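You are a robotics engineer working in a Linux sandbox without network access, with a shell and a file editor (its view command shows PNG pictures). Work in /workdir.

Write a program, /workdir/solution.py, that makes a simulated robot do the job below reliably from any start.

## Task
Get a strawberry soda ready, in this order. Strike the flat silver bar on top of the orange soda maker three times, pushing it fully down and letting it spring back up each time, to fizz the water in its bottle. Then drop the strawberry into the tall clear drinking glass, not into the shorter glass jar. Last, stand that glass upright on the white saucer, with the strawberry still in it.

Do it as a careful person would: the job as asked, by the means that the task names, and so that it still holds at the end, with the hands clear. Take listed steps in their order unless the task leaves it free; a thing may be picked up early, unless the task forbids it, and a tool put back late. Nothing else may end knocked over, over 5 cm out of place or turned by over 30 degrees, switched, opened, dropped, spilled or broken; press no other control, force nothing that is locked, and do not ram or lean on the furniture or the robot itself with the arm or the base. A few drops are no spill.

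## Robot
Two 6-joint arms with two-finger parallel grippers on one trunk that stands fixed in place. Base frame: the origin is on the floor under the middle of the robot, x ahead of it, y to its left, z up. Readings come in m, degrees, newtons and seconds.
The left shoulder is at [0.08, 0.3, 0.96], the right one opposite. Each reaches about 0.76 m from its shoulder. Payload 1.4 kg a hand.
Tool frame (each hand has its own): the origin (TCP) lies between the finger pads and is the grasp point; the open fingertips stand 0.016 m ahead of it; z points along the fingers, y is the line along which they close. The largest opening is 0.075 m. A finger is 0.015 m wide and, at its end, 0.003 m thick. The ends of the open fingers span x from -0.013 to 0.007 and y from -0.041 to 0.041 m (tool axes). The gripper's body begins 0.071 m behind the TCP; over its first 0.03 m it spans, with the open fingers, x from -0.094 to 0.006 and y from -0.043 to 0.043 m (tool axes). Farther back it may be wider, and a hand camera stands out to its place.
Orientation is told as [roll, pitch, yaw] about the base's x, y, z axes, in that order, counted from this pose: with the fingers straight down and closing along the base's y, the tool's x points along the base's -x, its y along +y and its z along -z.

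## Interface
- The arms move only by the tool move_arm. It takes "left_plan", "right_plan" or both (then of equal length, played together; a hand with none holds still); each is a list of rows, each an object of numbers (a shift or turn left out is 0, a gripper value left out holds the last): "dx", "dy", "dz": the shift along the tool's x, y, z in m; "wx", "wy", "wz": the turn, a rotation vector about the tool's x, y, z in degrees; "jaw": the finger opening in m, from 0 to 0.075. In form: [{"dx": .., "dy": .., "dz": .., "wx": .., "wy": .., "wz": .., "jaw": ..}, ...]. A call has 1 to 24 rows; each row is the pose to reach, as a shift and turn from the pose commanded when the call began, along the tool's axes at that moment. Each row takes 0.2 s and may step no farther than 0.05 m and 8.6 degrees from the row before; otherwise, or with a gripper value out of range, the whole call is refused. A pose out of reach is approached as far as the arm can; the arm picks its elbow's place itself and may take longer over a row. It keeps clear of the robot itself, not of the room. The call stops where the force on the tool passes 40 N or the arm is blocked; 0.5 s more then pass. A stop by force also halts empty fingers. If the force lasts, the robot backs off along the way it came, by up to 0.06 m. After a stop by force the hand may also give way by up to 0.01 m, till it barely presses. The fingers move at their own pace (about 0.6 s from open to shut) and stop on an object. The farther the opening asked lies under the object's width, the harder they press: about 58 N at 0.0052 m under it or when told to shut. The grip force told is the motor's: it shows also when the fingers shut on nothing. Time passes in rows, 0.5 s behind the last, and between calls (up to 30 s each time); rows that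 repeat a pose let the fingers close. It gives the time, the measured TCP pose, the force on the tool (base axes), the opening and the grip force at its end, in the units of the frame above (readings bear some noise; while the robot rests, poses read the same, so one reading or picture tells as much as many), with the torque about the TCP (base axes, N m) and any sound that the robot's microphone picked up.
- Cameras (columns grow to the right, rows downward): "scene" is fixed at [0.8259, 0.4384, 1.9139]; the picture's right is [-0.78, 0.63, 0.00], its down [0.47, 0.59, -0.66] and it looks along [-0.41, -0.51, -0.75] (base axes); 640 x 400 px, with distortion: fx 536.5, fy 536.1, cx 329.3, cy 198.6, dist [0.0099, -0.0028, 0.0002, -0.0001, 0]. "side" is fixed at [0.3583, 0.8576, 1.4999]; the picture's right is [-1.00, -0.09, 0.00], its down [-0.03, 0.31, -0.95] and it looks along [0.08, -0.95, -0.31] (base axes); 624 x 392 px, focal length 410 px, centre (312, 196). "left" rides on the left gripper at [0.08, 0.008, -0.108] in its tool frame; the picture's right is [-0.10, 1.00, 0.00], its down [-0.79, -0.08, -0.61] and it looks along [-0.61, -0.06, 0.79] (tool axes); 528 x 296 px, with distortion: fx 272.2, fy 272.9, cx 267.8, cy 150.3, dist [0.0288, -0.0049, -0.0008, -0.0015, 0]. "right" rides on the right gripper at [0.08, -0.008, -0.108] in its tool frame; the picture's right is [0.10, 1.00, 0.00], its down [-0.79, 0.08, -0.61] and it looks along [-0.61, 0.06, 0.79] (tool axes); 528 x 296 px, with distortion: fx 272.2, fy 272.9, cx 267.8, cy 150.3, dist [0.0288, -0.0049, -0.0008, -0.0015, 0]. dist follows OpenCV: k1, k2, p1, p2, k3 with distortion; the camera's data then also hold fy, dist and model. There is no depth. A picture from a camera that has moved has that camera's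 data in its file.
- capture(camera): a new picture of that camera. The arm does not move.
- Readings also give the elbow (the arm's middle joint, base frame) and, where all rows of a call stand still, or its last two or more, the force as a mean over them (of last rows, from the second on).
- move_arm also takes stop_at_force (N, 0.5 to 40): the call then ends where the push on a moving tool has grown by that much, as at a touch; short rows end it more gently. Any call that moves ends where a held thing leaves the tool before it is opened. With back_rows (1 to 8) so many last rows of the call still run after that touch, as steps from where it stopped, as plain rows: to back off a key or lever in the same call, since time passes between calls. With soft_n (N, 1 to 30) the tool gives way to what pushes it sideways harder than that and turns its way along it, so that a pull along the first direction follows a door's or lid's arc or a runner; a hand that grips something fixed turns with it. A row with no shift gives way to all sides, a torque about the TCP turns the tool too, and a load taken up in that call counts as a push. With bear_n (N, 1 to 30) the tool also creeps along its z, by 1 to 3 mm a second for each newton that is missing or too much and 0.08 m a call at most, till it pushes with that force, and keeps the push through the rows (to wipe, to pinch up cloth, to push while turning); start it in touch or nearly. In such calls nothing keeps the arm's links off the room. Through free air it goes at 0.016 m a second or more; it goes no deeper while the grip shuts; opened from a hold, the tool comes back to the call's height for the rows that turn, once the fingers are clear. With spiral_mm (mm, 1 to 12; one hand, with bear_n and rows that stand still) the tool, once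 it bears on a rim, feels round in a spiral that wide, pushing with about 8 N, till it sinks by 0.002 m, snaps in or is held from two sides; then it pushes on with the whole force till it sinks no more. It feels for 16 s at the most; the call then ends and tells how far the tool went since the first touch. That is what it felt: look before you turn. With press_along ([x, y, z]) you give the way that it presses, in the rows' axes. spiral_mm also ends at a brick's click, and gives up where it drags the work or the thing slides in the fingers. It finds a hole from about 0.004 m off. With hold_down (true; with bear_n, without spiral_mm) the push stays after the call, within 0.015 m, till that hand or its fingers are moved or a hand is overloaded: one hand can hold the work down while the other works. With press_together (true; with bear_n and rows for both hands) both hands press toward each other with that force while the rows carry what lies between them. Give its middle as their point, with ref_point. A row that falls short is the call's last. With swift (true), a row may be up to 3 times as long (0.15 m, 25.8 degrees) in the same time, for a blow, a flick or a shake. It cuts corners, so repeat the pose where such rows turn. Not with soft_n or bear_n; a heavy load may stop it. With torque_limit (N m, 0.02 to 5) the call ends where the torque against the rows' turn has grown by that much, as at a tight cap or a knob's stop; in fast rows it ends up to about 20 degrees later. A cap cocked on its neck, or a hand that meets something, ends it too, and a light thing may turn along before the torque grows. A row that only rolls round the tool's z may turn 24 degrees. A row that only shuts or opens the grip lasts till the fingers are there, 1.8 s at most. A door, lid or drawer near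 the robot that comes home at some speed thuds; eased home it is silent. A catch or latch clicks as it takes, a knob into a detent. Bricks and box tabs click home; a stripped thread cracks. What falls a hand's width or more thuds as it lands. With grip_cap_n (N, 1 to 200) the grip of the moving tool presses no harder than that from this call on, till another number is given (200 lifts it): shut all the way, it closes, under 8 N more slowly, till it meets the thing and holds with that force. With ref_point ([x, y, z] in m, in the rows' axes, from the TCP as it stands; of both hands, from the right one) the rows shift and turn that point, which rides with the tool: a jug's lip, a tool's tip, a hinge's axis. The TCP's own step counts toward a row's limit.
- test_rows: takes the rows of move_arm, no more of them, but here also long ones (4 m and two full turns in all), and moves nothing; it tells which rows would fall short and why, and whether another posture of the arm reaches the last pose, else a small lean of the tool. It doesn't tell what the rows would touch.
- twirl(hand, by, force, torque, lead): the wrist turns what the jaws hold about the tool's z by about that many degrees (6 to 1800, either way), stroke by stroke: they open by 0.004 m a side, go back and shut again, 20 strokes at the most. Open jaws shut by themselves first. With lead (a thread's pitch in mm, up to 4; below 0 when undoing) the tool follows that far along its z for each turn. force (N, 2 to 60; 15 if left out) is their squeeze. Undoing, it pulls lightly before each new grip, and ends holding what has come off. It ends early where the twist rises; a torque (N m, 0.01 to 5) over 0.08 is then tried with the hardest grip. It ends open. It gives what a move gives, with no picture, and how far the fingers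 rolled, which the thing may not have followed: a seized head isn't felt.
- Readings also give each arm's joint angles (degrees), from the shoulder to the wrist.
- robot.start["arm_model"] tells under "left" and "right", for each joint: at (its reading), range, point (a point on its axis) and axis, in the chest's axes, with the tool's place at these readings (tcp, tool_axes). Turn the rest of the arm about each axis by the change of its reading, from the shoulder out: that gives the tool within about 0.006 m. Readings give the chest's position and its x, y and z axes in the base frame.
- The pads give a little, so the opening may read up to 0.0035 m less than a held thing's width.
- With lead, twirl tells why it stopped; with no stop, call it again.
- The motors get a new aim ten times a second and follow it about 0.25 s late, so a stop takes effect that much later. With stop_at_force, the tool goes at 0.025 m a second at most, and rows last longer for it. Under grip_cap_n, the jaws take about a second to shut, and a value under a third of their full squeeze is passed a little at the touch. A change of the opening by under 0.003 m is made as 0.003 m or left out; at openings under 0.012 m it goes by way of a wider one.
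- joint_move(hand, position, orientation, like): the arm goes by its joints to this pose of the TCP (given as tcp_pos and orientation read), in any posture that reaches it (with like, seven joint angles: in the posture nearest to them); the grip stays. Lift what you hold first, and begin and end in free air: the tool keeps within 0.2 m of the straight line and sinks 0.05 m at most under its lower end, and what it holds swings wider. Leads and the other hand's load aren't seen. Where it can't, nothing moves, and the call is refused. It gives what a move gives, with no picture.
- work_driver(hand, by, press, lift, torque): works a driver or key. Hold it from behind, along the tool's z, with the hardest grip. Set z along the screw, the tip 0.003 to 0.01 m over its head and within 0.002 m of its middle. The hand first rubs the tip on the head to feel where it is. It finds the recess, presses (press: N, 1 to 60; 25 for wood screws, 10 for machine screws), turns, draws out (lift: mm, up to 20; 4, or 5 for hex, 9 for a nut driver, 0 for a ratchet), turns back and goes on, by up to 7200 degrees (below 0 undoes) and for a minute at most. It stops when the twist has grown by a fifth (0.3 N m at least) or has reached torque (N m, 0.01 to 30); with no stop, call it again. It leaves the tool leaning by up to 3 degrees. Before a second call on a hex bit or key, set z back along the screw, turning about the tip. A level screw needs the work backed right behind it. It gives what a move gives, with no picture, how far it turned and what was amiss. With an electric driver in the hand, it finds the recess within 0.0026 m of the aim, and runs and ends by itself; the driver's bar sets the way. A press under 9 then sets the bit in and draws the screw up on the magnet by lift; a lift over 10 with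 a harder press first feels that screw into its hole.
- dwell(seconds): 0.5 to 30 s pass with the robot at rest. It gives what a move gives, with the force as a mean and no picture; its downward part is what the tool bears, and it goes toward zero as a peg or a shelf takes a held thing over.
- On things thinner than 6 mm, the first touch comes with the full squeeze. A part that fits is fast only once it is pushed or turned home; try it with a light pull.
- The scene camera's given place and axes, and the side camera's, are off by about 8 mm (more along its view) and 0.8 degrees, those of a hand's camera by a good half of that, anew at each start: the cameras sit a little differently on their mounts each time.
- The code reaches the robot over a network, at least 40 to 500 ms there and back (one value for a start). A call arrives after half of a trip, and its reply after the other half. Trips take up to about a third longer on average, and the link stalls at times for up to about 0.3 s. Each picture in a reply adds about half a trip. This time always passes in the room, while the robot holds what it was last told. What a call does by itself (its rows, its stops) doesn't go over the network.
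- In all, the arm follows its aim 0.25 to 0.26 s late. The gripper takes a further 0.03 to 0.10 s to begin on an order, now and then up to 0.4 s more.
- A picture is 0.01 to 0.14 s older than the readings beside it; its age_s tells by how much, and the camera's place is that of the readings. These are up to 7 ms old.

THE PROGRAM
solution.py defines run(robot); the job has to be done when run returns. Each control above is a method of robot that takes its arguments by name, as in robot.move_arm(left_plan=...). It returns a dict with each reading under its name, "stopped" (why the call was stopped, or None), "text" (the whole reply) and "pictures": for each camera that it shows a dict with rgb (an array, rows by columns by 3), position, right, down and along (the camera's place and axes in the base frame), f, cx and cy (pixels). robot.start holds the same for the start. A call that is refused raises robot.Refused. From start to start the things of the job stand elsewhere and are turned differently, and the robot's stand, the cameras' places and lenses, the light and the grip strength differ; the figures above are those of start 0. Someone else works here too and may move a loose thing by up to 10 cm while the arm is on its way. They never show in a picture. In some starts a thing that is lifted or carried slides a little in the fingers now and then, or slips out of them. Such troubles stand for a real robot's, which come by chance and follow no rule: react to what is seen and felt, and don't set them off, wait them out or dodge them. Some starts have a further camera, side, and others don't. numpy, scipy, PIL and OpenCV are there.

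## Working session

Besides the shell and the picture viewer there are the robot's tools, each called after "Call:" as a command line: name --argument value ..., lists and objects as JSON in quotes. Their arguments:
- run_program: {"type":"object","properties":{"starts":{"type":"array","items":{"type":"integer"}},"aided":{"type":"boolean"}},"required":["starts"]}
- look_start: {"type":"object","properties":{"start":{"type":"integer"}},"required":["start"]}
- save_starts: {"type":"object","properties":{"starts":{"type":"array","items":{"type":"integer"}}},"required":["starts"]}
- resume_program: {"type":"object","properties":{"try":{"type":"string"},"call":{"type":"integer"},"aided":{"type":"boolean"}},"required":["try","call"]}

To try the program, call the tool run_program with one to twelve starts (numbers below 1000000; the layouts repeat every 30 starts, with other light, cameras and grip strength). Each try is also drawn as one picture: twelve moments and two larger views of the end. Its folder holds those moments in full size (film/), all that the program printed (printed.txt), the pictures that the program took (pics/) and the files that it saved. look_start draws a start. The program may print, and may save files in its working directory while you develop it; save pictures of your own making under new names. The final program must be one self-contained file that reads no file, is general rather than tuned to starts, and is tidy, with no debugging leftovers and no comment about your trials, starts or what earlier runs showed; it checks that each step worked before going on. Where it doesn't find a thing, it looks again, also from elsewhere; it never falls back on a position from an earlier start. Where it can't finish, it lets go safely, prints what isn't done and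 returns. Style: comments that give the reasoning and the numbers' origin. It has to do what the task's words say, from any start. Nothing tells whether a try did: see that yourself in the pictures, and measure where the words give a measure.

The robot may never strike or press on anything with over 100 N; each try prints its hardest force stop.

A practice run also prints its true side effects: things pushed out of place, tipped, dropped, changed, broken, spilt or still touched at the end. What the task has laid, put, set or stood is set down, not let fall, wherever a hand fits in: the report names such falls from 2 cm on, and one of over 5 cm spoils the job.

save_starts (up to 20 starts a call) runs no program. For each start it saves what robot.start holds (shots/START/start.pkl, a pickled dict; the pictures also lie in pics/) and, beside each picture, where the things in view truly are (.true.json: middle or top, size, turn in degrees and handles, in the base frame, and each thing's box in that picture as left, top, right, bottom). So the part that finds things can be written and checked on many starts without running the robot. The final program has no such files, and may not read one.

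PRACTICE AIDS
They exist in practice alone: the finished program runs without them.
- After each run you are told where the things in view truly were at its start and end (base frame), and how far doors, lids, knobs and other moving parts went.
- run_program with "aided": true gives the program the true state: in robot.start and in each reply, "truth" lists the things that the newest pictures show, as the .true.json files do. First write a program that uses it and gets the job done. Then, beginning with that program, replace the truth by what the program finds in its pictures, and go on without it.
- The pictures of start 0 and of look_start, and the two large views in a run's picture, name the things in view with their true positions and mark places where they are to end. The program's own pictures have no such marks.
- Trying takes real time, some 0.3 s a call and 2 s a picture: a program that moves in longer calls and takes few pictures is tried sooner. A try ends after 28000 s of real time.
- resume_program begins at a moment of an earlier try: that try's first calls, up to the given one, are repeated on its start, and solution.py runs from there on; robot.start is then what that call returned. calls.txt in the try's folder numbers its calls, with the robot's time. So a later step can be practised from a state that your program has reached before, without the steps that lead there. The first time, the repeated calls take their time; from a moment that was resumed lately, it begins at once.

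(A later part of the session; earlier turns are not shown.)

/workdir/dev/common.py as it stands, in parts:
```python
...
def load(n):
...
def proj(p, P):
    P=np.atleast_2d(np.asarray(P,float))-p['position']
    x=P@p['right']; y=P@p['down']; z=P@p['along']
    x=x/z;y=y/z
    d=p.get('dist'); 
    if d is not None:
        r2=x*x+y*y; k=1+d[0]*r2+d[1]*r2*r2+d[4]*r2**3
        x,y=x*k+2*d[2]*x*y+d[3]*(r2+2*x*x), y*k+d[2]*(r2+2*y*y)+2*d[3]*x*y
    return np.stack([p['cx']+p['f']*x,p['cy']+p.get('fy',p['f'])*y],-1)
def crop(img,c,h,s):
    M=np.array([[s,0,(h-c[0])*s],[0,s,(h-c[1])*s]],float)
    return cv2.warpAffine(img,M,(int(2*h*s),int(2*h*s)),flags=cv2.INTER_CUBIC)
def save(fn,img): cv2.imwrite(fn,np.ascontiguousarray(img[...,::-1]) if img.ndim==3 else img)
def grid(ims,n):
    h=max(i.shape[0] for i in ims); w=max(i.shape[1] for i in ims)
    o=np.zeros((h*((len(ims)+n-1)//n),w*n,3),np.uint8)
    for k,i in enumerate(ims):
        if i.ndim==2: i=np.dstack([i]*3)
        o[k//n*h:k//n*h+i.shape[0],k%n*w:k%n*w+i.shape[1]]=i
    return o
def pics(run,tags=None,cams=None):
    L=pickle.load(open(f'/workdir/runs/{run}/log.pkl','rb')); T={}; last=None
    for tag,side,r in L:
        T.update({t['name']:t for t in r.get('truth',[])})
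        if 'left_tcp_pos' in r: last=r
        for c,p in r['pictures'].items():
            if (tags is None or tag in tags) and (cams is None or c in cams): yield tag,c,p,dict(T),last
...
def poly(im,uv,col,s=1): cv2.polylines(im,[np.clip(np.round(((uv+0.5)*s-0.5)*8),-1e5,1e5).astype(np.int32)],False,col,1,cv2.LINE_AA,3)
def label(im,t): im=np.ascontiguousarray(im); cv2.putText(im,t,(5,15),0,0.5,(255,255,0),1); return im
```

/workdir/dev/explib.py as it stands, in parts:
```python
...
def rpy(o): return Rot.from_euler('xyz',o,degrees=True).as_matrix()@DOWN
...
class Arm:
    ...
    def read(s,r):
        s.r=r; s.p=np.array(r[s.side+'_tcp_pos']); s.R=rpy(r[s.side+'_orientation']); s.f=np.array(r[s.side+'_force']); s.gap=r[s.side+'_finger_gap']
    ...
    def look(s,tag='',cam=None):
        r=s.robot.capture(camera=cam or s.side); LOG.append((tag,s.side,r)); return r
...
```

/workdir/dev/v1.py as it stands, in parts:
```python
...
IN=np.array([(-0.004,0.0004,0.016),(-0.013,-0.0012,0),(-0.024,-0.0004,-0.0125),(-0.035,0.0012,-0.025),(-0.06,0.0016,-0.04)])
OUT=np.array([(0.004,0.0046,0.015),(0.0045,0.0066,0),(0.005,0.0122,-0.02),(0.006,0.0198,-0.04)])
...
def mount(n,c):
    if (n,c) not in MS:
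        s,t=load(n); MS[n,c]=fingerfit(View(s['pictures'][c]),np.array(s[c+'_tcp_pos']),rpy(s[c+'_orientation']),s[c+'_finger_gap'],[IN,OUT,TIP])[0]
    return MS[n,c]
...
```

View /workdir/dev/z.png

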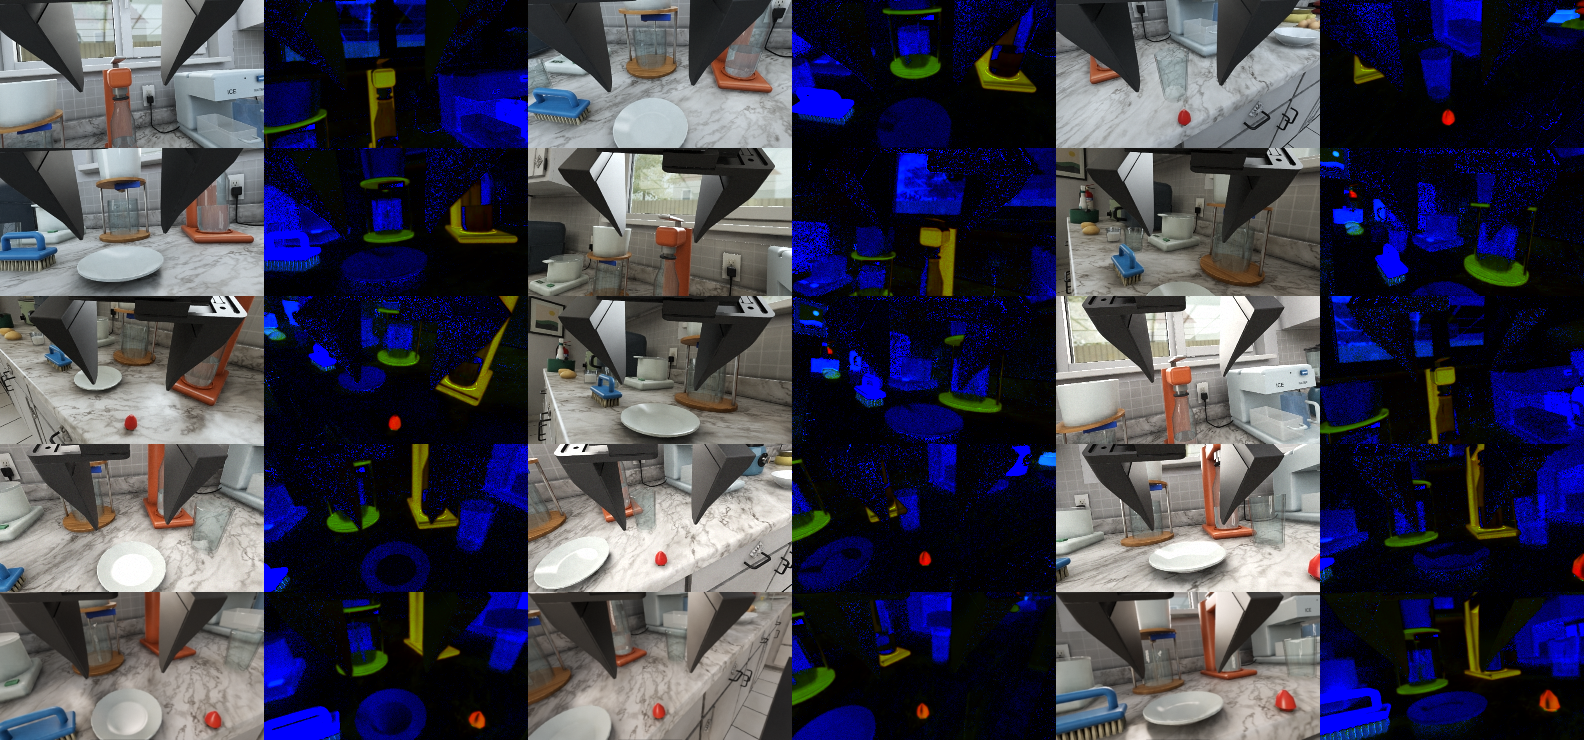

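```bash
cd /workdir/dev; cat > p0_head.py <<'E'
"""Fizz the water, drop the strawberry into the glass, stand the glass on the saucer.

The fixed cameras only tell roughly where to look. The arms are soft and their readings are off
by up to a centimetre, so every touch is aimed from the camera on the hand that makes it.
Lengths are in m, in the base frame unless said otherwise.
"""
import itertools
from dataclasses import dataclass

import cv2
import numpy as np
from scipy.spatial.transform import Rotation

UP = np.array([0.0, 0.0, 1.0])

# Sizes of the kitchen and its things, as measured.
COUNTER = 0.89
GLASS_HEIGHT, GLASS_RADIUS = 0.11, 0.036
SAUCER_HEIGHT, SAUCER_RADIUS, SAUCER_FLOOR = 0.023, 0.07, 0.005
BERRY_RADIUS = 0.0135


def unit(vectors):
    return vectors / (np.linalg.norm(vectors, axis=-1, keepdims=True) + 1e-12)


def flat(vector):
    return vector * [1.0, 1.0, 0.0]


def apart(a, b):
    """Distance as seen from above."""
    return np.linalg.norm(flat(a - b), axis=-1)


def spread_over(start, end, count):
    """A column of evenly spread values that keeps half a step off both ends."""
    return start + (end - start) * ((np.arange(count) + 0.5) / count)[:, None]
E
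cat > p1_vis.py <<'E'


# ---------------------------------------------------------------------------------------------
# Pictures
# ---------------------------------------------------------------------------------------------

class View:
    """One picture with its camera. Fitting needs only the steps across edges in a few layers."""

    def __init__(self, picture, doubt=0.015):
        self.doubt = doubt  # rad by which the camera's given axes may be off
        self.eye = np.array(picture["position"], float)
        self.axes = np.array([picture["right"], picture["down"], picture["along"]], float)
        self.focal = np.array([picture["f"], picture.get("fy", picture["f"])], float)
        self.centre = np.array([picture["cx"], picture["cy"]], float)
        self.dist = np.array(picture.get("dist", np.zeros(5)), float)
        # Logarithms make steps independent of the lighting; the 8 tames the grain in shadows.
        red, green, blue = np.moveaxis(np.log(picture["rgb"].astype(np.float32) + 8), 2, 0)
        # The kitchen is mostly grey, so the median of a colour is the camera's cast.
        warm, yellow = (layer - np.median(layer) for layer in (red - green, green - blue))
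        # (warm, yellow) is (1.2, 0.1) on the berry, (0.7, 0.5) on the soda maker and (0.4, 0.6)
        # on wood. In "tint" the marble's brown veins cancel; glass and china add 0.02 a wall.
        self.layers = {"light": (red + green + blue) / 3,
                       "tint": green - 0.65 * red - 0.35 * blue,
                       "red": warm - 1.5 * np.maximum(yellow, 0),
                       "orange": np.clip(np.minimum(warm - 0.7 * yellow, yellow - 0.1) / 0.2, 0, 1)}
        self.open = np.ones(red.shape, bool)  # False where the fingers hide the room
        self.blurred = {}

    def project(self, points):
        seen = (points - self.eye) @ self.axes.T
        depth = np.maximum(seen[..., 2], 0.005)
        x, y = np.clip(seen[..., 0] / depth, -2, 2), np.clip(seen[..., 1] / depth, -2, 2)
        k1, k2, p1, p2, k3 = self.dist
        r2 = x * x + y * y
        radial = 1 + r2 * (k1 + r2 * (k2 + r2 * k3))
        return np.stack([x * radial + 2 * p1 * x * y + p2 * (r2 + 2 * x * x),
                         y * radial + 2 * p2 * x * y + p1 * (r2 + 2 * y * y)], -1) * self.focal + self.centre

    def rays(self, pixels):
        ideal = (np.asarray(pixels, float) - self.centre) / self.focal
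        ideal = cv2.undistortPoints(ideal.reshape(-1, 1, 2), np.eye(3), self.dist)[:, 0]
        return unit(np.c_[ideal, np.ones(len(ideal))] @ self.axes)

    def pixels_per_metre(self, points):
        return self.focal[0] / np.maximum((points - self.eye) @ self.axes[2], 0.03)

    def hide(self, points):
        """Leave out what a convex body with these corners covers, and 3 px around it."""
        covered = np.zeros(self.open.shape, np.uint8)
        cv2.fillConvexPoly(covered, cv2.convexHull(np.round(self.project(points)).astype(np.int32)), 1)
        self.open &= cv2.dilate(covered, np.ones((7, 7), np.uint8)) == 0
        self.blurred = {}

    def sample(self, layer, blur, pixels):
        """Blurred values at rows of pixels; NaN where hidden or outside the picture."""
        if (layer, blur) not in self.blurred:
            weight = self.open.astype(np.float32)
            image = (cv2.GaussianBlur(self.layers[layer] * weight, (0, 0), blur)
                     / (cv2.GaussianBlur(weight, (0, 0), blur) + 1e-6))
            self.blurred[layer, blur] = np.where(self.open, image, np.nan).astype(np.float32)
        return cv2.remap(self.blurred[layer, blur], pixels.astype(np.float32), None,
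                         cv2.INTER_LINEAR, borderValue=np.nan)

    def edge(self, points, inward, bulge=0.0):
        """Pixels and inward normals of curves (a row each), swollen by a rounding of `bulge`."""
        pixels = self.project(points)
        normals = unit(np.gradient(pixels, axis=1))[..., ::-1] * [1, -1]
        normals *= np.sign((normals * (self.project(points + 1e-3 * inward) - pixels)).sum(-1, keepdims=True))
        return pixels - normals * (bulge * self.pixels_per_metre(points))[..., None], normals

    def step(self, layer, edge, width):
        """Inside minus outside, taken `width` px to either side of an edge."""
        pixels, normals = edge
        return (self.sample(layer, 0.6 * width, pixels + width * normals)
                - self.sample(layer, 0.6 * width, pixels - width * normals))


def refine(score, start, spread, widths):
    """Climb score(tries, width) by the cross-entropy method, from blurred to sharp."""
    noise = np.random.default_rng(0)
    mean, cover = np.array(start, float), np.diag(np.square(spread))
    for width in np.repeat(widths, 4):
        tries = mean + noise.standard_normal((200, len(mean))) @ np.linalg.cholesky(cover).T
        best = tries[np.argsort(-score(tries, width))[:25]]
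        cover = 0.3 * cover + 0.7 * (best - mean).T @ (best - mean) / len(best)
        mean = best.mean(0)
    return mean


# ---------------------------------------------------------------------------------------------
# Finding things. A pose is (x, y, z of the foot, lean toward x, lean toward y, turn).
# ---------------------------------------------------------------------------------------------

@dataclass
class Sighting:
    place: np.ndarray   # the middle of the foot; of the berry, its centre
    axes: np.ndarray    # columns: the thing's own x, y and up
    score: float        # evidence, averaged over the whole outline
    share: float        # the part of the outline that is in view


def axes_of(poses):
    up = unit(np.c_[poses[:, 3:5], np.ones(len(poses))])
    side = unit(np.cross(up, np.c_[np.cos(poses[:, 5]), np.sin(poses[:, 5]), np.zeros(len(poses))]))
    return np.stack([np.cross(side, up), side, up], -1)


class Lathe:
    """Points of a round thing, by radius, angle from the side facing the camera, and height."""

    def __init__(self, view, poses, axis=(0.0, 0.0, 0.0)):
        axes = axes_of(poses)
        self.foot, self.up = (poses[:, :3] + axes @ axis)[:, None], axes[:, None, :, 2]
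        to_eye = view.eye - self.foot
        self.eye_height = (to_eye * self.up).sum(-1, keepdims=True)
        to_eye = to_eye - self.eye_height * self.up
        self.eye_distance = np.linalg.norm(to_eye, axis=-1, keepdims=True)
        self.near = unit(to_eye)
        self.side = np.cross(self.up, self.near)

    def at(self, radius, angle, height):
        return self.foot + radius * (np.cos(angle) * self.near + np.sin(angle) * self.side) + height * self.up


def like(step, expected):
    """About 1 for a step of the expected size; 0 for none, and for one far too big to be it."""
    ratio = step / expected
    return ratio / (1 + (ratio / 2) ** 4)


def glass_evidence(view, poses, width, height=GLASS_HEIGHT):
    """What shows is the glass's hollow: 0.033 in radius at the rim, 0.027 at its floor, 0.008 up."""
    def radius(level):
        return 0.027 + 0.006 * (level - 0.008) / (height - 0.008)

    glass = Lathe(view, poses)
    graze = np.arccos(np.clip(radius(glass.eye_height) / glass.eye_distance, -0.99, 0.99))
    levels = spread_over(0.008, height, 12)
    steps = [like(view.step("tint", view.edge(glass.at(radius(levels), hand * graze, levels),
                                              -hand * glass.side), width), 0.03) for hand in (1, -1)]
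    near = spread_over(-0.85 * graze, 0.85 * graze, 12)
    far = np.pi + spread_over(-0.85, 0.85, 12) * (np.pi - graze)
    # Across the floor's edge and either half of the rim, one more wall lies toward the other end.
    for angles, level, other in ((near, 0.008, height), (near, height, 0.008), (far, height, 0.008)):
        arc = glass.at(radius(level), angles, level)
        edge = view.edge(arc, glass.at(radius(other), angles, other) - arc)
        steps.append(like(view.step("tint", edge, width), 0.02))
    return np.hstack(steps)


def saucer_evidence(view, poses, width):
    """The rim is a little greener than the counter, and brighter (all that's left in glare)."""
    saucer = Lathe(view, poses)
    rim = saucer.at(SAUCER_RADIUS, spread_over(-np.pi, np.pi, 48), SAUCER_HEIGHT)
    edge = view.edge(rim, saucer.at(0, 0, SAUCER_HEIGHT) - rim)
    return (like(view.step("tint", edge, width), 0.02) + np.tanh(view.step("light", edge, width) / 0.15)) / 2


# The soda maker in its own axes (x from its middle to its back), fitted to its outline in pictures.
MAKER_PLATE = np.array([(-0.12, -0.065, 0.0), (0.12, 0.065, 0.02)]), 0.006   # corners, rounding
MAKER_HEAD = np.array([(-0.085, -0.04, 0.27), (0.05, 0.04, 0.33)]), 0.015
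MAKER_COLUMN = np.array([0.06, 0.0, 0.0]), 0.05, 0.33                        # foot, radius, height
BAR_END = np.array([-0.09, 0.0, 0.362])                                      # top of the bar's free end


def maker_evidence(view, poses, width):
    """All edges of the parts are tried: those inside the outline have orange on both sides."""
    axes, edges = axes_of(poses), []
    for (low, high), rounding in (MAKER_PLATE, MAKER_HEAD):
        corners = np.array(list(itertools.product(*zip(low + rounding, high - rounding))))
        middle = (poses[:, :3] + axes @ corners.mean(0))[:, None]
        for a, b in itertools.combinations(corners, 2):
            if np.count_nonzero(a != b) == 1 and np.linalg.norm(a - b) > 0.02:
                line = poses[:, None, :3] + spread_over(a, b, 4) @ axes.transpose(0, 2, 1)
                edges.append(view.edge(line, middle - line, rounding))
    foot, radius, height = MAKER_COLUMN
    column = Lathe(view, poses, foot)
    for hand in (1, -1):
        edges.append(view.edge(column.at(0, 0, spread_over(0.02, height, 10)), hand * column.side, radius))
    top = column.at(radius, spread_over(-np.pi, np.pi, 12), height)
    edges.append(view.edge(top, column.at(0, 0, height / 2) - top))
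    return np.hstack([view.step("orange", edge, width) for edge in edges])


@dataclass
class Shape:
    evidence: object    # (view, poses, width in px) -> a value for each pose and point of the outline
    middle: float       # height of what is looked at
    grain: float        # how far off a first guess may be and still be drawn in
    enough: float       # the least score that counts as seen
    turns: float = 0.0  # rad by which it may be turned; 0 for round things


GLASS = Shape(glass_evidence, 0.055, 0.008, 0.35)
SAUCER = Shape(saucer_evidence, 0.02, 0.008, 0.35)
MAKER = Shape(maker_evidence, 0.25, 0.02, 0.1, turns=0.3)


def search(view, shape, near, reach, lift=0.0, keep=4):
    """Sightings of a shape that stands `lift` over the counter within `reach` of `near`, best first."""
    def height_error(poses):
        # A camera that is turned wrong sees the counter lean, but still at its own true height.
        return ((view.eye - poses[:, :3]) * axes_of(poses)[:, :, 2]).sum(1) - (view.eye[2] - COUNTER - lift)

    def score(poses, width):
        oddness = ((height_error(poses) / 0.012) ** 2 + (poses[:, 3:5] ** 2).sum(1) / view.doubt ** 2
                   + (poses[:, 5] / (shape.turns + 0.1)) ** 2)
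        return np.nan_to_num(shape.evidence(view, poses, width)).mean(1) - 0.02 * shape.enough * oddness

    def widths(place):
        coarse = shape.grain * view.pixels_per_metre(place + shape.middle * UP)
        return np.round(np.maximum(coarse * np.array([1.0, 0.6, 0.35, 0.22]), [3, 2.5, 2, 1.5]), 1)

    noise = np.random.default_rng(0)
    count = int(np.clip(25 * (reach / shape.grain) ** 2, 3000, 30000))
    angle, distance = noise.uniform(0, 2 * np.pi, count), reach * np.sqrt(noise.uniform(0, 1, count))
    poses = np.c_[near[0] + distance * np.cos(angle), near[1] + distance * np.sin(angle), np.zeros(count),
                  noise.normal(0, 0.6 * view.doubt, (count, 2)), noise.normal(0, shape.turns, count)]
    poses[:, 2] = height_error(poses) + noise.normal(0, 0.006, count)
    rough = score(poses, widths(flat(near) + COUNTER * UP)[0])
    found = []
    for _ in range(keep):
        start = poses[np.argmax(rough)]
        rough[apart(poses[:, :3], start[:3]) < 3 * shape.grain] = -np.inf
        steps = widths(start[:3])
        pose = refine(score, start, [shape.grain] * 3 + [0.6 * view.doubt] * 2 + [0.5 * shape.turns + 0.01], steps)
        share = np.isfinite(shape.evidence(view, pose[None], steps[-1])).mean()
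        found.append(Sighting(pose[:3], axes_of(pose[None])[0], score(pose[None], steps[-2])[0], share))
    return sorted(found, key=lambda sighting: -sighting.score)
E
cat > mods.py <<'E'
import warnings; warnings.simplefilter('ignore')
import glob
for f in sorted(glob.glob('/workdir/dev/p[0-9]_*.py')): exec(compile(open(f).read(),f,'exec'))
E
cat > t2.py <<'E'
from mods import *
from common import load,save,grid,label
import time,sys
from multiprocessing import Pool
def one(n):
    cv2.setNumThreads(1)
    s,t=load(n); out=[]
    for cam in('scene','side'):
        v=View(s['pictures'][cam]); o=f'{n:2d} {cam:5s}'
        for sh,k,off in((GLASS,'water glass',0),(SAUCER,'saucer',0),(MAKER,'soda maker lever',-0.014)):
            if k not in t: continue
            t0=time.time(); F=search(v,sh,np.array([0.55,0.05,0.89]),0.55); c=np.array(t[k]['centre'])-[off,0,0]
            d=[apart(f.place,c) for f in F]; i=int(np.argmin(d)); other=[f for f,e in zip(F,d) if e>0.06]
            o+=f' | {"OK" if d[0]<0.06 else "--"} '+(f'd{d[i]*1000:3.0f} s{F[i].score:.2f}' if d[i]<0.06 else 'none      ')+(f' o{other[0].score:.2f} ({other[0].place[0]:.2f},{other[0].place[1]-t["soda maker lever"]["centre"][1]:+.2f})' if other else ' '*19)
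        out.append(o)
    return '\n'.join(out)
if __name__=='__main__':
    with Pool(2) as P: print('\n'.join(P.map(one,range(int(sys.argv[1]),int(sys.argv[2])))))
E
export OMP_NUM_THREADS=1 OPENBLAS_NUM_THREADS=1; time python3 t2.py 0 20
```

```text
 0 scene | OK d 31 s0.54 o0.35 (0.75,-0.07) | OK d 20 s0.68 o0.39 (0.29,+0.06) | OK d 13 s0.33 o0.14 (0.75,+0.12)
 0 side  | OK d 12 s0.69 o0.53 (0.88,-0.56) | -- none       o0.54 (0.83,+0.14) | OK d 27 s0.38                   
 1 scene | OK d 28 s0.62 o0.52 (0.77,-0.50) | OK d 21 s0.69 o0.55 (1.05,-0.13) | OK d 21 s0.30 o0.24 (0.74,+0.08)
 1 side  | OK d 16 s0.83 o0.62 (0.77,+0.27) | OK d 25 s0.67                    | OK d 18 s0.33                   
 2 scene | OK d 18 s0.71 o0.44 (0.75,-0.13) | OK d 12 s0.69 o0.52 (0.82,-0.23) | OK d 13 s0.34 o0.26 (0.85,-0.06)
 2 side  | -- none       o0.81 (0.52,+0.70) | -- none       o0.63 (0.69,+0.47) | -- d 40 s0.26 o0.31 (0.73,-0.07)
 3 scene | -- d  3 s0.51 o0.54 (0.80,-0.10) | OK d  7 s0.81 o0.41 (0.17,+0.01) | OK d 12 s0.45 o0.26 (0.85,-0.02)
 3 side  | OK d  6 s0.77 o0.61 (0.73,+0.13) | -- none       o0.67 (0.52,+0.07) | OK d 27 s0.32                   
 4 scene | -- d 11 s0.55 o0.57 (0.80,+0.20) | OK d 28 s0.87 o0.54 (0.77,+0.09) | OK d 20 s0.42 o0.24 (0.86,+0.00)
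 4 side  | OK d 44 s0.55 o0.50 (0.77,-0.20) | OK d 45 s0.87                    | OK d 26 s0.31                   
 5 scene | OK d 15 s0.66 o0.39 (0.73,+0.18) | OK d 16 s0.74 o0.44 (0.77,-0.20) | OK d 20 s0.41 o0.30 (0.77,+0.07)
 5 side  | OK d 37 s0.72                    | OK d 24 s0.75                    | -- d 24 s0.28 o0.30 (1.07,+0.16)
 6 scene | OK d 16 s0.74 o0.55 (0.85,+0.16) | OK d 29 s0.86 o0.58 (0.85,+0.24) | OK d 24 s0.37 o0.33 (0.81,+0.07)
 6 side  | -- none       o0.53 (0.87,-0.64) | OK d 20 s0.81 o0.50 (0.92,+0.22) | OK d  5 s0.36 o0.29 (0.94,-0.06)
 7 scene | OK d 19 s0.70 o0.55 (0.74,-0.54) | OK d 24 s0.64 o0.51 (0.92,-0.24) | OK d 24 s0.38 o0.33 (0.81,+0.08)
 7 side  | OK d 19 s0.81 o0.55 (0.78,-0.22) | -- d 51 s0.65 o0.65 (0.85,-0.42) | OK d 27 s0.30 o0.17 (0.89,-0.10)
 8 scene | OK d 25 s0.58 o0.57 (0.79,+0.14) | OK d 21 s0.86 o0.60 (0.26,+0.27) | OK d 19 s0.41 o0.26 (0.90,+0.09)
 8 side  | OK d  3 s0.79 o0.45 (0.57,-0.84) | OK d 10 s0.91 o0.63 (0.69,-0.37) | OK d 21 s0.34                   
 9 scene | OK d  9 s0.66 o0.65 (0.54,+0.58) | OK d 40 s0.62 o0.42 (0.67,+0.12) | OK d 25 s0.45 o0.26 (0.82,+0.07)
 9 side  | OK d  1 s0.84 o0.75 (0.73,+0.41) | OK d 39 s0.57                    | OK d 13 s0.38                   
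10 scene | OK d  8 s0.59 o0.42 (0.77,+0.02) | OK d 10 s0.79 o0.50 (0.27,-0.53) | OK d 17 s0.43 o0.23 (0.81,-0.04)
10 side  | OK d  2 s0.78 o0.51 (0.75,+0.26) | OK d 43 s0.73                    | OK d 29 s0.34                   
11 scene | -- none       o0.60 (0.65,+0.51) | OK d 15 s0.75 o0.45 (0.62,+0.40) | OK d 28 s0.43 o0.26 (0.82,+0.02)
11 side  | -- none       o0.78 (0.76,+0.30) | OK d 58 s0.82                    | OK d 27 s0.37                   
12 scene | OK d  8 s0.77 o0.47 (0.84,-0.15) | OK d 19 s0.79 o0.52 (0.91,+0.17) | OK d  6 s0.40 o0.32 (0.76,+0.08)
12 side  | OK d  8 s0.78 o0.51 (0.78,+0.22) | OK d 52 s0.72                    | OK d 22 s0.32                   
13 scene | OK d 18 s0.65 o0.49 (0.58,+0.51) | OK d 48 s0.92 o0.62 (0.59,+0.52) | OK d 13 s0.34 o0.30 (0.63,-0.10)
13 side  | -- none       o0.70 (0.45,+0.54) | OK d 23 s0.85                    | -- none       o0.29 (0.62,-0.12)
14 scene | OK d 17 s0.63 o0.60 (0.61,+0.50) | OK d 35 s0.72 o0.43 (0.64,+0.11) | OK d 23 s0.43 o0.23 (0.67,-0.20)
14 side  | -- none       o0.79 (1.02,+0.62) | OK d 28 s0.57 o0.49 (0.59,+0.60) | OK d 27 s0.21 o0.15 (0.91,+0.12)
15 scene | OK d  9 s0.58 o0.55 (0.52,+0.56) | OK d  6 s0.60 o0.45 (0.69,+0.41) | OK d 36 s0.17 o0.09 (0.64,+0.16)
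15 side  | OK d  7 s0.83 o0.76 (0.53,+0.64) | OK d 27 s0.46 o0.42 (0.69,+0.54) | OK d 16 s0.36                   
16 scene | OK d 17 s0.68 o0.61 (0.77,-0.13) | -- none       o0.62 (0.84,+0.17) | OK d 13 s0.38 o0.33 (0.85,-0.06)
16 side  | -- none       o0.68 (0.52,+0.66) | OK d 28 s0.69 o0.61 (0.78,+0.43) | OK d 19 s0.35                   
17 scene | OK d 17 s0.48 o0.38 (0.68,+0.01) | OK d 19 s0.72 o0.31 (0.59,+0.31) | OK d 24 s0.35 o0.18 (0.80,-0.01)
17 side  | -- none       o0.68 (0.69,-0.75) | OK d 26 s0.86 o0.53 (0.70,+0.10) | OK d 37 s0.31                   
18 scene | OK d 32 s0.73 o0.62 (0.88,+0.03) | OK d 41 s0.71 o0.62 (0.84,+0.15) | OK d 35 s0.33 o0.17 (0.58,+0.26)
18 side  | -- none       o0.66 (0.83,+0.33) | OK d  8 s0.61                    | OK d 16 s0.36                   
19 scene | -- none       o0.60 (0.53,+0.54) | OK d 26 s0.83 o0.52 (0.80,+0.37) | OK d 10 s0.35 o0.30 (0.73,-0.08)
19 side  | OK d 11 s0.63                    | OK d 39 s0.58 o0.52 (0.68,+0.10) | OK d 26 s0.32 o0.18 (0.80,-0.01)
real	1m5.269s
user	1m46.915s
sys	0m8.914s
```

```bash
cd /workdir/dev; cat > t1.py <<'E'
from mods import *
from common import *
ims=[]
def both(v,c,h):
    t=cv2.GaussianBlur(v.layers['tint'],(0,0),0.8); im=np.dstack([np.clip((t-np.median(t))*2200+70,0,255).astype(np.uint8)]*3)
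    return np.vstack([crop(v.rgb,c,h,110/h),crop(im,c,h,110/h)])
for n,k in((11,'water glass'),(19,'water glass'),(16,'saucer'),(3,'water glass'),(17,'water glass'),(9,'jar'),(14,'jar'),(15,'jar')):
    s,t=load(n); p=s['pictures']['scene']; v=View(p); v.rgb=p['rgb']
    c=np.array(t[k]['centre']) if k!='jar' else np.array(t['soda maker lever']['handles'][0])+[-0.11,0.56,-0.32]
    ims.append(label(both(v,v.project(c),45),f'{n} {k}'))
for n in(1,2,3,8,13,17):
    for tag,c,p,T,last in pics(f'007_start{n}',('jar',)):
        v=View(p); v.rgb=p['rgb']; ims.append(label(both(v,np.array([264,100]),100)[:,::-1][::-1],f'{n} jar')); print([ (k,x['centre'],x['size']) for k,x in T.items() if 'jar' in k])
save('z.png',grid(ims,8))
E
python3 t1.py
```

```text
[('yogurt jar', [0.53, 0.48, 0.933], [0.072, 0.072, 0.085])]
```

View /workdir/dev/z.png

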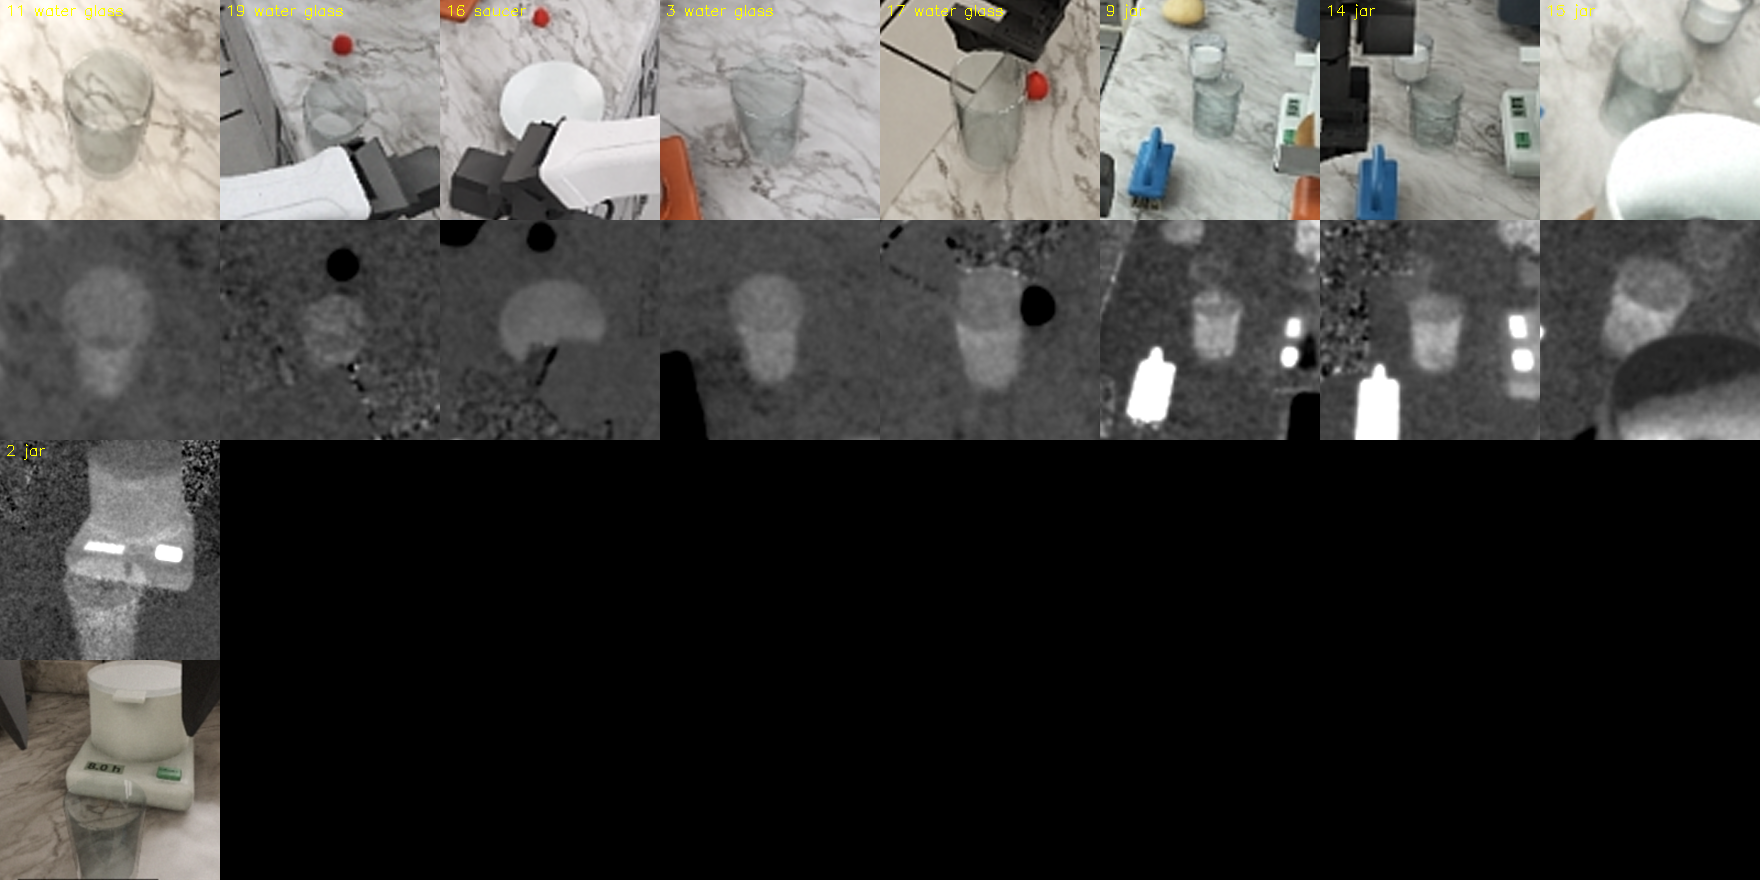

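```bash
cd /workdir/dev; cat > t1.py <<'E'
from mods import *
from common import *
ims=[]
for n,tg in((1,'h3'),(17,'h3'),(13,'c1'),(3,'strawberry')):
  for tag,c,p,T,last in pics(f'007_start{n}',(tg,)):
    v=View(p); m=(cv2.GaussianBlur(v.layers['red'],(0,0),0.7)>0.45).astype(np.uint8)
    cs=max(cv2.findContours(m,cv2.RETR_EXTERNAL,cv2.CHAIN_APPROX_NONE)[0],key=cv2.contourArea)[:,0]
    b=np.array(T['strawberry']['centre']); r=v.rays(cs); u=unit(flat(r.mean(0))); s=np.cross(UP,u); D=apart(b,v.eye)
    P=r*(D/(r@u))[:,None]; y=P@s; z=P[:,2]; y-=(y.max()+y.min())/2; 
    print(n,'width',np.ptp(y).round(4),'height',np.ptp(z).round(4),'elev',np.degrees(np.arctan2(v.eye[2]-b[2],D)).round(),[(int(h*1000),round(np.ptp(y[abs(z.max()-z-h)<0.0005])*500,1)) for h in np.arange(0.001,0.031,0.002) if (abs(z.max()-z-h)<0.0005).any()])
    h=np.ptp(cs,axis=0).max()*0.7; im=crop(p['rgb'],cs.mean(0),h,200/h); poly(im,cs-cs.mean(0)+h-0.5,(0,255,0),200/h); ims.append(im[::-1,::-1])
save('z.png',grid(ims,4))
E
python3 t1.py
cat > t3.py <<'E'
import mods
from mods import *
from common import load,pics
from v1 import mount,IN,OUT
from explib import rpy
def hv(n,c,p,last):
    R=rpy(last[c+'_orientation']); o=np.array(last[c+'_tcp_pos']); gap=last[c+'_finger_gap']
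    v=View(p,0.055); v.eye=v.eye+R@mount(n,c); v.rgb=p['rgb']
    for sg in(1,-1):
        K=np.vstack([IN,OUT,[(0.007,0.026,-0.06),(-0.08,0,-0.06),(-0.08,0.026,-0.06),(0.007,0,-0.06)]]); v.hide(o+((K+[0,gap/2,0])*[1,sg,1])@R.T)
    return v
if __name__=='__main__':
    D=[]
    for n in range(0,40,2):
        s,t=load(n)
        for cam in('scene','side'): D.append((View(s['pictures'][cam]),np.array(t['soda maker lever']['handles'][0])+[0.09,0,-0.362],1.5))
    nf=len(D)
    for n in(1,2,3,8,13,17):
        for tag,c,p,T,last in pics(f'007_start{n}',('l1','l2')): D.append((hv(n,c,p,last),np.array(T['soda maker lever']['handles'][0])+[0.09,0,-0.362],2.0))
    def setp(q):
        mods.MAKER_PLATE=np.array([(-0.12,-0.065,0),(0.12,0.065,0.02)]),q[0]
        mods.MAKER_HEAD=np.array([(q[1],-q[2],q[3]),(q[4],q[2],q[5])]),q[6]
        mods.MAKER_COLUMN=np.array([q[7],0,0]),q[8],q[9]
    q=np.array([0.006,-0.085,0.04,0.27,0.05,0.33,0.015,0.06,0.05,0.33])
    def ev(d,X,w): return np.nan_to_num(maker_evidence(d[0],X,w)).mean(1)-0.002*((X[:,3:5]**2).sum(1)/d[0].doubt**2+(X[:,5]/0.02)**2)
    X=[np.r_[d[1],0,0,0] for d in D]
    for it in range(5):
        setp(q); X=[refine(lambda Y,w:ev(d,Y,w),x,[0.012 if it==0 else 0.003]*3+[0.01]*3,[d[2]*3,d[2]*2,d[2]] if it==0 else [d[2]*1.5,d[2]]) for d,x in zip(D,X)]
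        for k in range(len(q)):
            R=[]
            for dd in(-0.004,-0.002,-0.001,0,0.001,0.002,0.004):
                q2=q.copy(); q2[k]+=dd; setp(q2); R.append((np.mean([ev(d,x[None],d[2])[0] for d,x in zip(D,X)]),dd))
            q[k]+=max(R)[1]
        E=np.array([x[:3]+axes_of(x[None])[0]@BAR_END-d[1]-BAR_END for d,x in zip(D,X)])
        print(q.round(3),round(max(R)[0],3),'fixed',(np.median(E[:nf],0)*1000).round(1),'hand',(np.median(E[nf:],0)*1000).round(1))
    print((E[nf:]*1000).round(0))
E
time python3 t3.py
```

```text
1 width 0.0292 height 0.0385 elev 24.0 [(1, np.float64(3.8)), (3, np.float64(5.1)), (5, np.float64(6.7)), (7, np.float64(8.0)), (9, np.float64(9.7)), (11, np.float64(10.7)), (13, np.float64(11.8)), (15, np.float64(12.4)), (17, np.float64(12.9)), (19, np.float64(13.1)), (21, np.float64(13.5)), (23, np.float64(13.7)), (25, np.float64(14.2)), (27, np.float64(14.4)), (29, np.float64(14.6))]
17 width 0.0249 height 0.0334 elev 17.0 [(1, np.float64(3.2)), (3, np.float64(4.6)), (5, np.float64(6.3)), (7, np.float64(7.7)), (9, np.float64(8.9)), (11, np.float64(10.3)), (13, np.float64(10.9)), (15, np.float64(10.9)), (17, np.float64(11.5)), (19, np.float64(11.8)), (21, np.float64(12.1)), (23, np.float64(12.4)), (25, np.float64(12.3)), (27, np.float64(11.0)), (29, np.float64(8.6))]
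13 width 0.0248 height 0.0329 elev 20.0 [(1, np.float64(2.4)), (3, np.float64(3.9)), (5, np.float64(5.1)), (7, np.float64(6.7)), (9, np.float64(8.8)), (11, np.float64(10.0)), (13, np.float64(10.3)), (15, np.float64(10.6)), (17, np.float64(11.2)), (19, np.float64(11.5)), (21, np.float64(11.8)), (23, np.float64(12.4)), (25, np.float64(12.4)), (27, np.float64(10.9)), (29, np.float64(8.1))]
3 width 0.0229 height 0.0353 elev 47.0 [(1, np.float64(2.8)), (3, np.float64(4.8)), (5, np.float64(6.2)), (7, np.float64(7.2)), (9, np.float64(0.0)), (11, np.float64(0.0)), (13, np.float64(9.7)), (15, np.float64(0.0)), (17, np.float64(10.7)), (19, np.float64(0.0)), (21, np.float64(11.3)), (23, np.float64(0.0)), (25, np.float64(11.4)), (27, np.float64(0.0)), (29, np.float64(10.4))]
[ 0.01  -0.086  0.04   0.27   0.051  0.329  0.016  0.061  0.05   0.33 ] 0.269 fixed [-2.5 -3.5 10. ] hand [-5.   7.4 11. ]
[ 0.01  -0.087  0.04   0.27   0.052  0.329  0.02   0.063  0.05   0.329] 0.294 fixed [ 0.9 -3.2  5.9] hand [-6.4  7.1 11.1]
[ 0.01  -0.089  0.038  0.27   0.051  0.329  0.022  0.064  0.05   0.329] 0.317 fixed [ 3.5 -2.1  4.1] hand [-14.6  -4.9  11.1]
[ 0.01  -0.09   0.037  0.27   0.05   0.329  0.023  0.065  0.05   0.329] 0.325 fixed [ 2.9 -3.2  2.7] hand [-13.7  -0.5  11.3]
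[ 0.01  -0.091  0.037  0.27   0.048  0.329  0.023  0.065  0.051  0.329] 0.329 fixed [ 3.7 -3.2  0.5] hand [-14.5   0.9  11.2]
[[-31.  -0.  22.]
 [-20.   4.  16.]
 [ 16.  10.  -7.]
 [-46.  -6.  -8.]
 [ 12.  -5.  13.]
 [-14.   2.  11.]
 [ 20. -31.   3.]
 [-15.   2.   4.]
 [ -2.  -7.  14.]
 [-21.  16.  11.]]
real	1m18.081s
user	1m17.914s
sys	0m0.320s
```

View /workdir/dev/z.png

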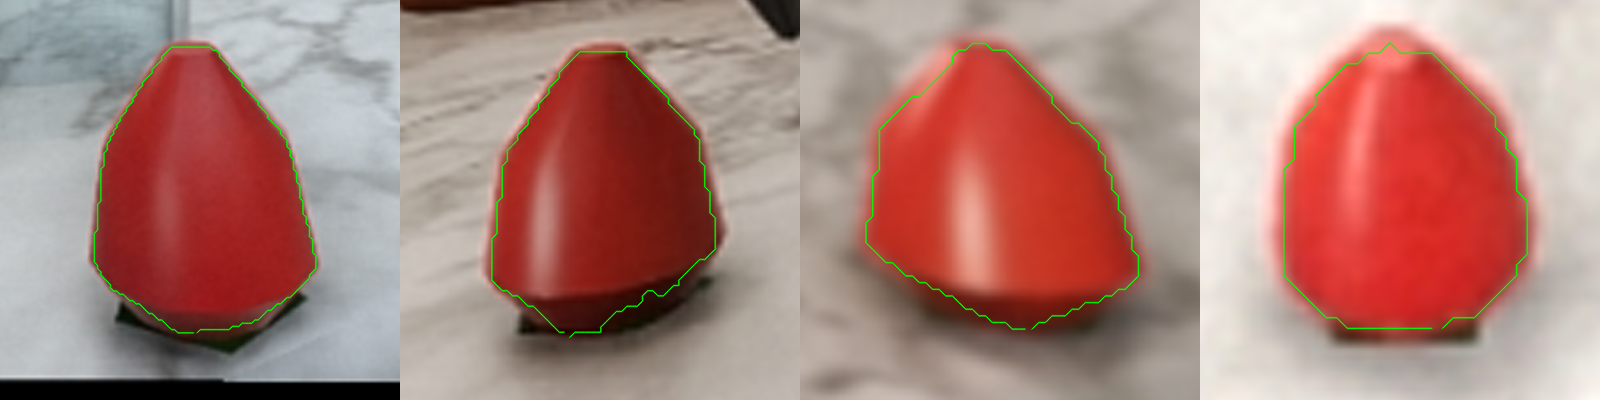

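```bash
cd /workdir/dev; cat > t1.py <<'E'
import mods
from t3 import *
from common import *
q=[0.01,-0.09,0.037,0.27,0.048,0.329,0.02,0.065,0.051,0.329]
mods.MAKER_PLATE=np.array([(-0.12,-0.065,0),(0.12,0.065,0.02)]),q[0]
mods.MAKER_HEAD=np.array([(q[1],-q[2],q[3]),(q[4],q[2],q[5])]),q[6]
mods.MAKER_COLUMN=np.array([q[7],0,0]),q[8],q[9]
ims=[];ims2=[]
def edges_of(fn,v,x):
    E=[]; st=v.step
    v.step=lambda l,e,w:(E.append(e),st(l,e,w))[1]; fn(v,x[None],2.0); del v.step; return E
for n in(1,2,13):
    for tag,c,p,T,last in pics(f'007_start{n}',('l1','l2')):
        v=hv(n,c,p,last); m=np.array(T['soda maker lever']['handles'][0])-BAR_END
        f=search(v,MAKER,m,0.06)[0]; up=f.axes[:,2]; x=np.r_[f.place,up[:2]/up[2],np.arctan2(f.axes[1,0],f.axes[0,0])]
        print(n,tag,((f.place+f.axes@BAR_END-m-BAR_END)*1000).round(),np.degrees(x[3:]).round(1),round(f.score,2),round(f.share,2))
        im=cv2.resize(v.rgb,None,fx=2,fy=2)
        for e in edges_of(maker_evidence,v,x): poly(im,e[0][0],(0,255,0),2)
        cv2.circle(im,tuple(np.round(v.project(f.place+f.axes@BAR_END)*2).astype(int)),3,(0,0,255),-1)
        ims.append(im[::-1,::-1][150:,380:680]); ims2.append(cv2.resize((v.layers['orange']*255).astype(np.uint8),None,fx=2,fy=2)[::-1,::-1][150:,380:680])
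save('z.png',grid(ims+ims2,6))
E
python3 t1.py
```

```text
1 l1 [ 10. -11.  22.] [-3.7  0.1  5.2] 0.33 0.72
1 l2 [-66.   9.   7.] [-7.8  1.5 -3.5] 0.19 0.36
2 l1 [23. 29. -7.] [ 0.9  2.2 -7.2] 0.3 0.48
2 l2 [141.  60.  13.] [-4.5  1.8 24.2] 0.22 0.41
```

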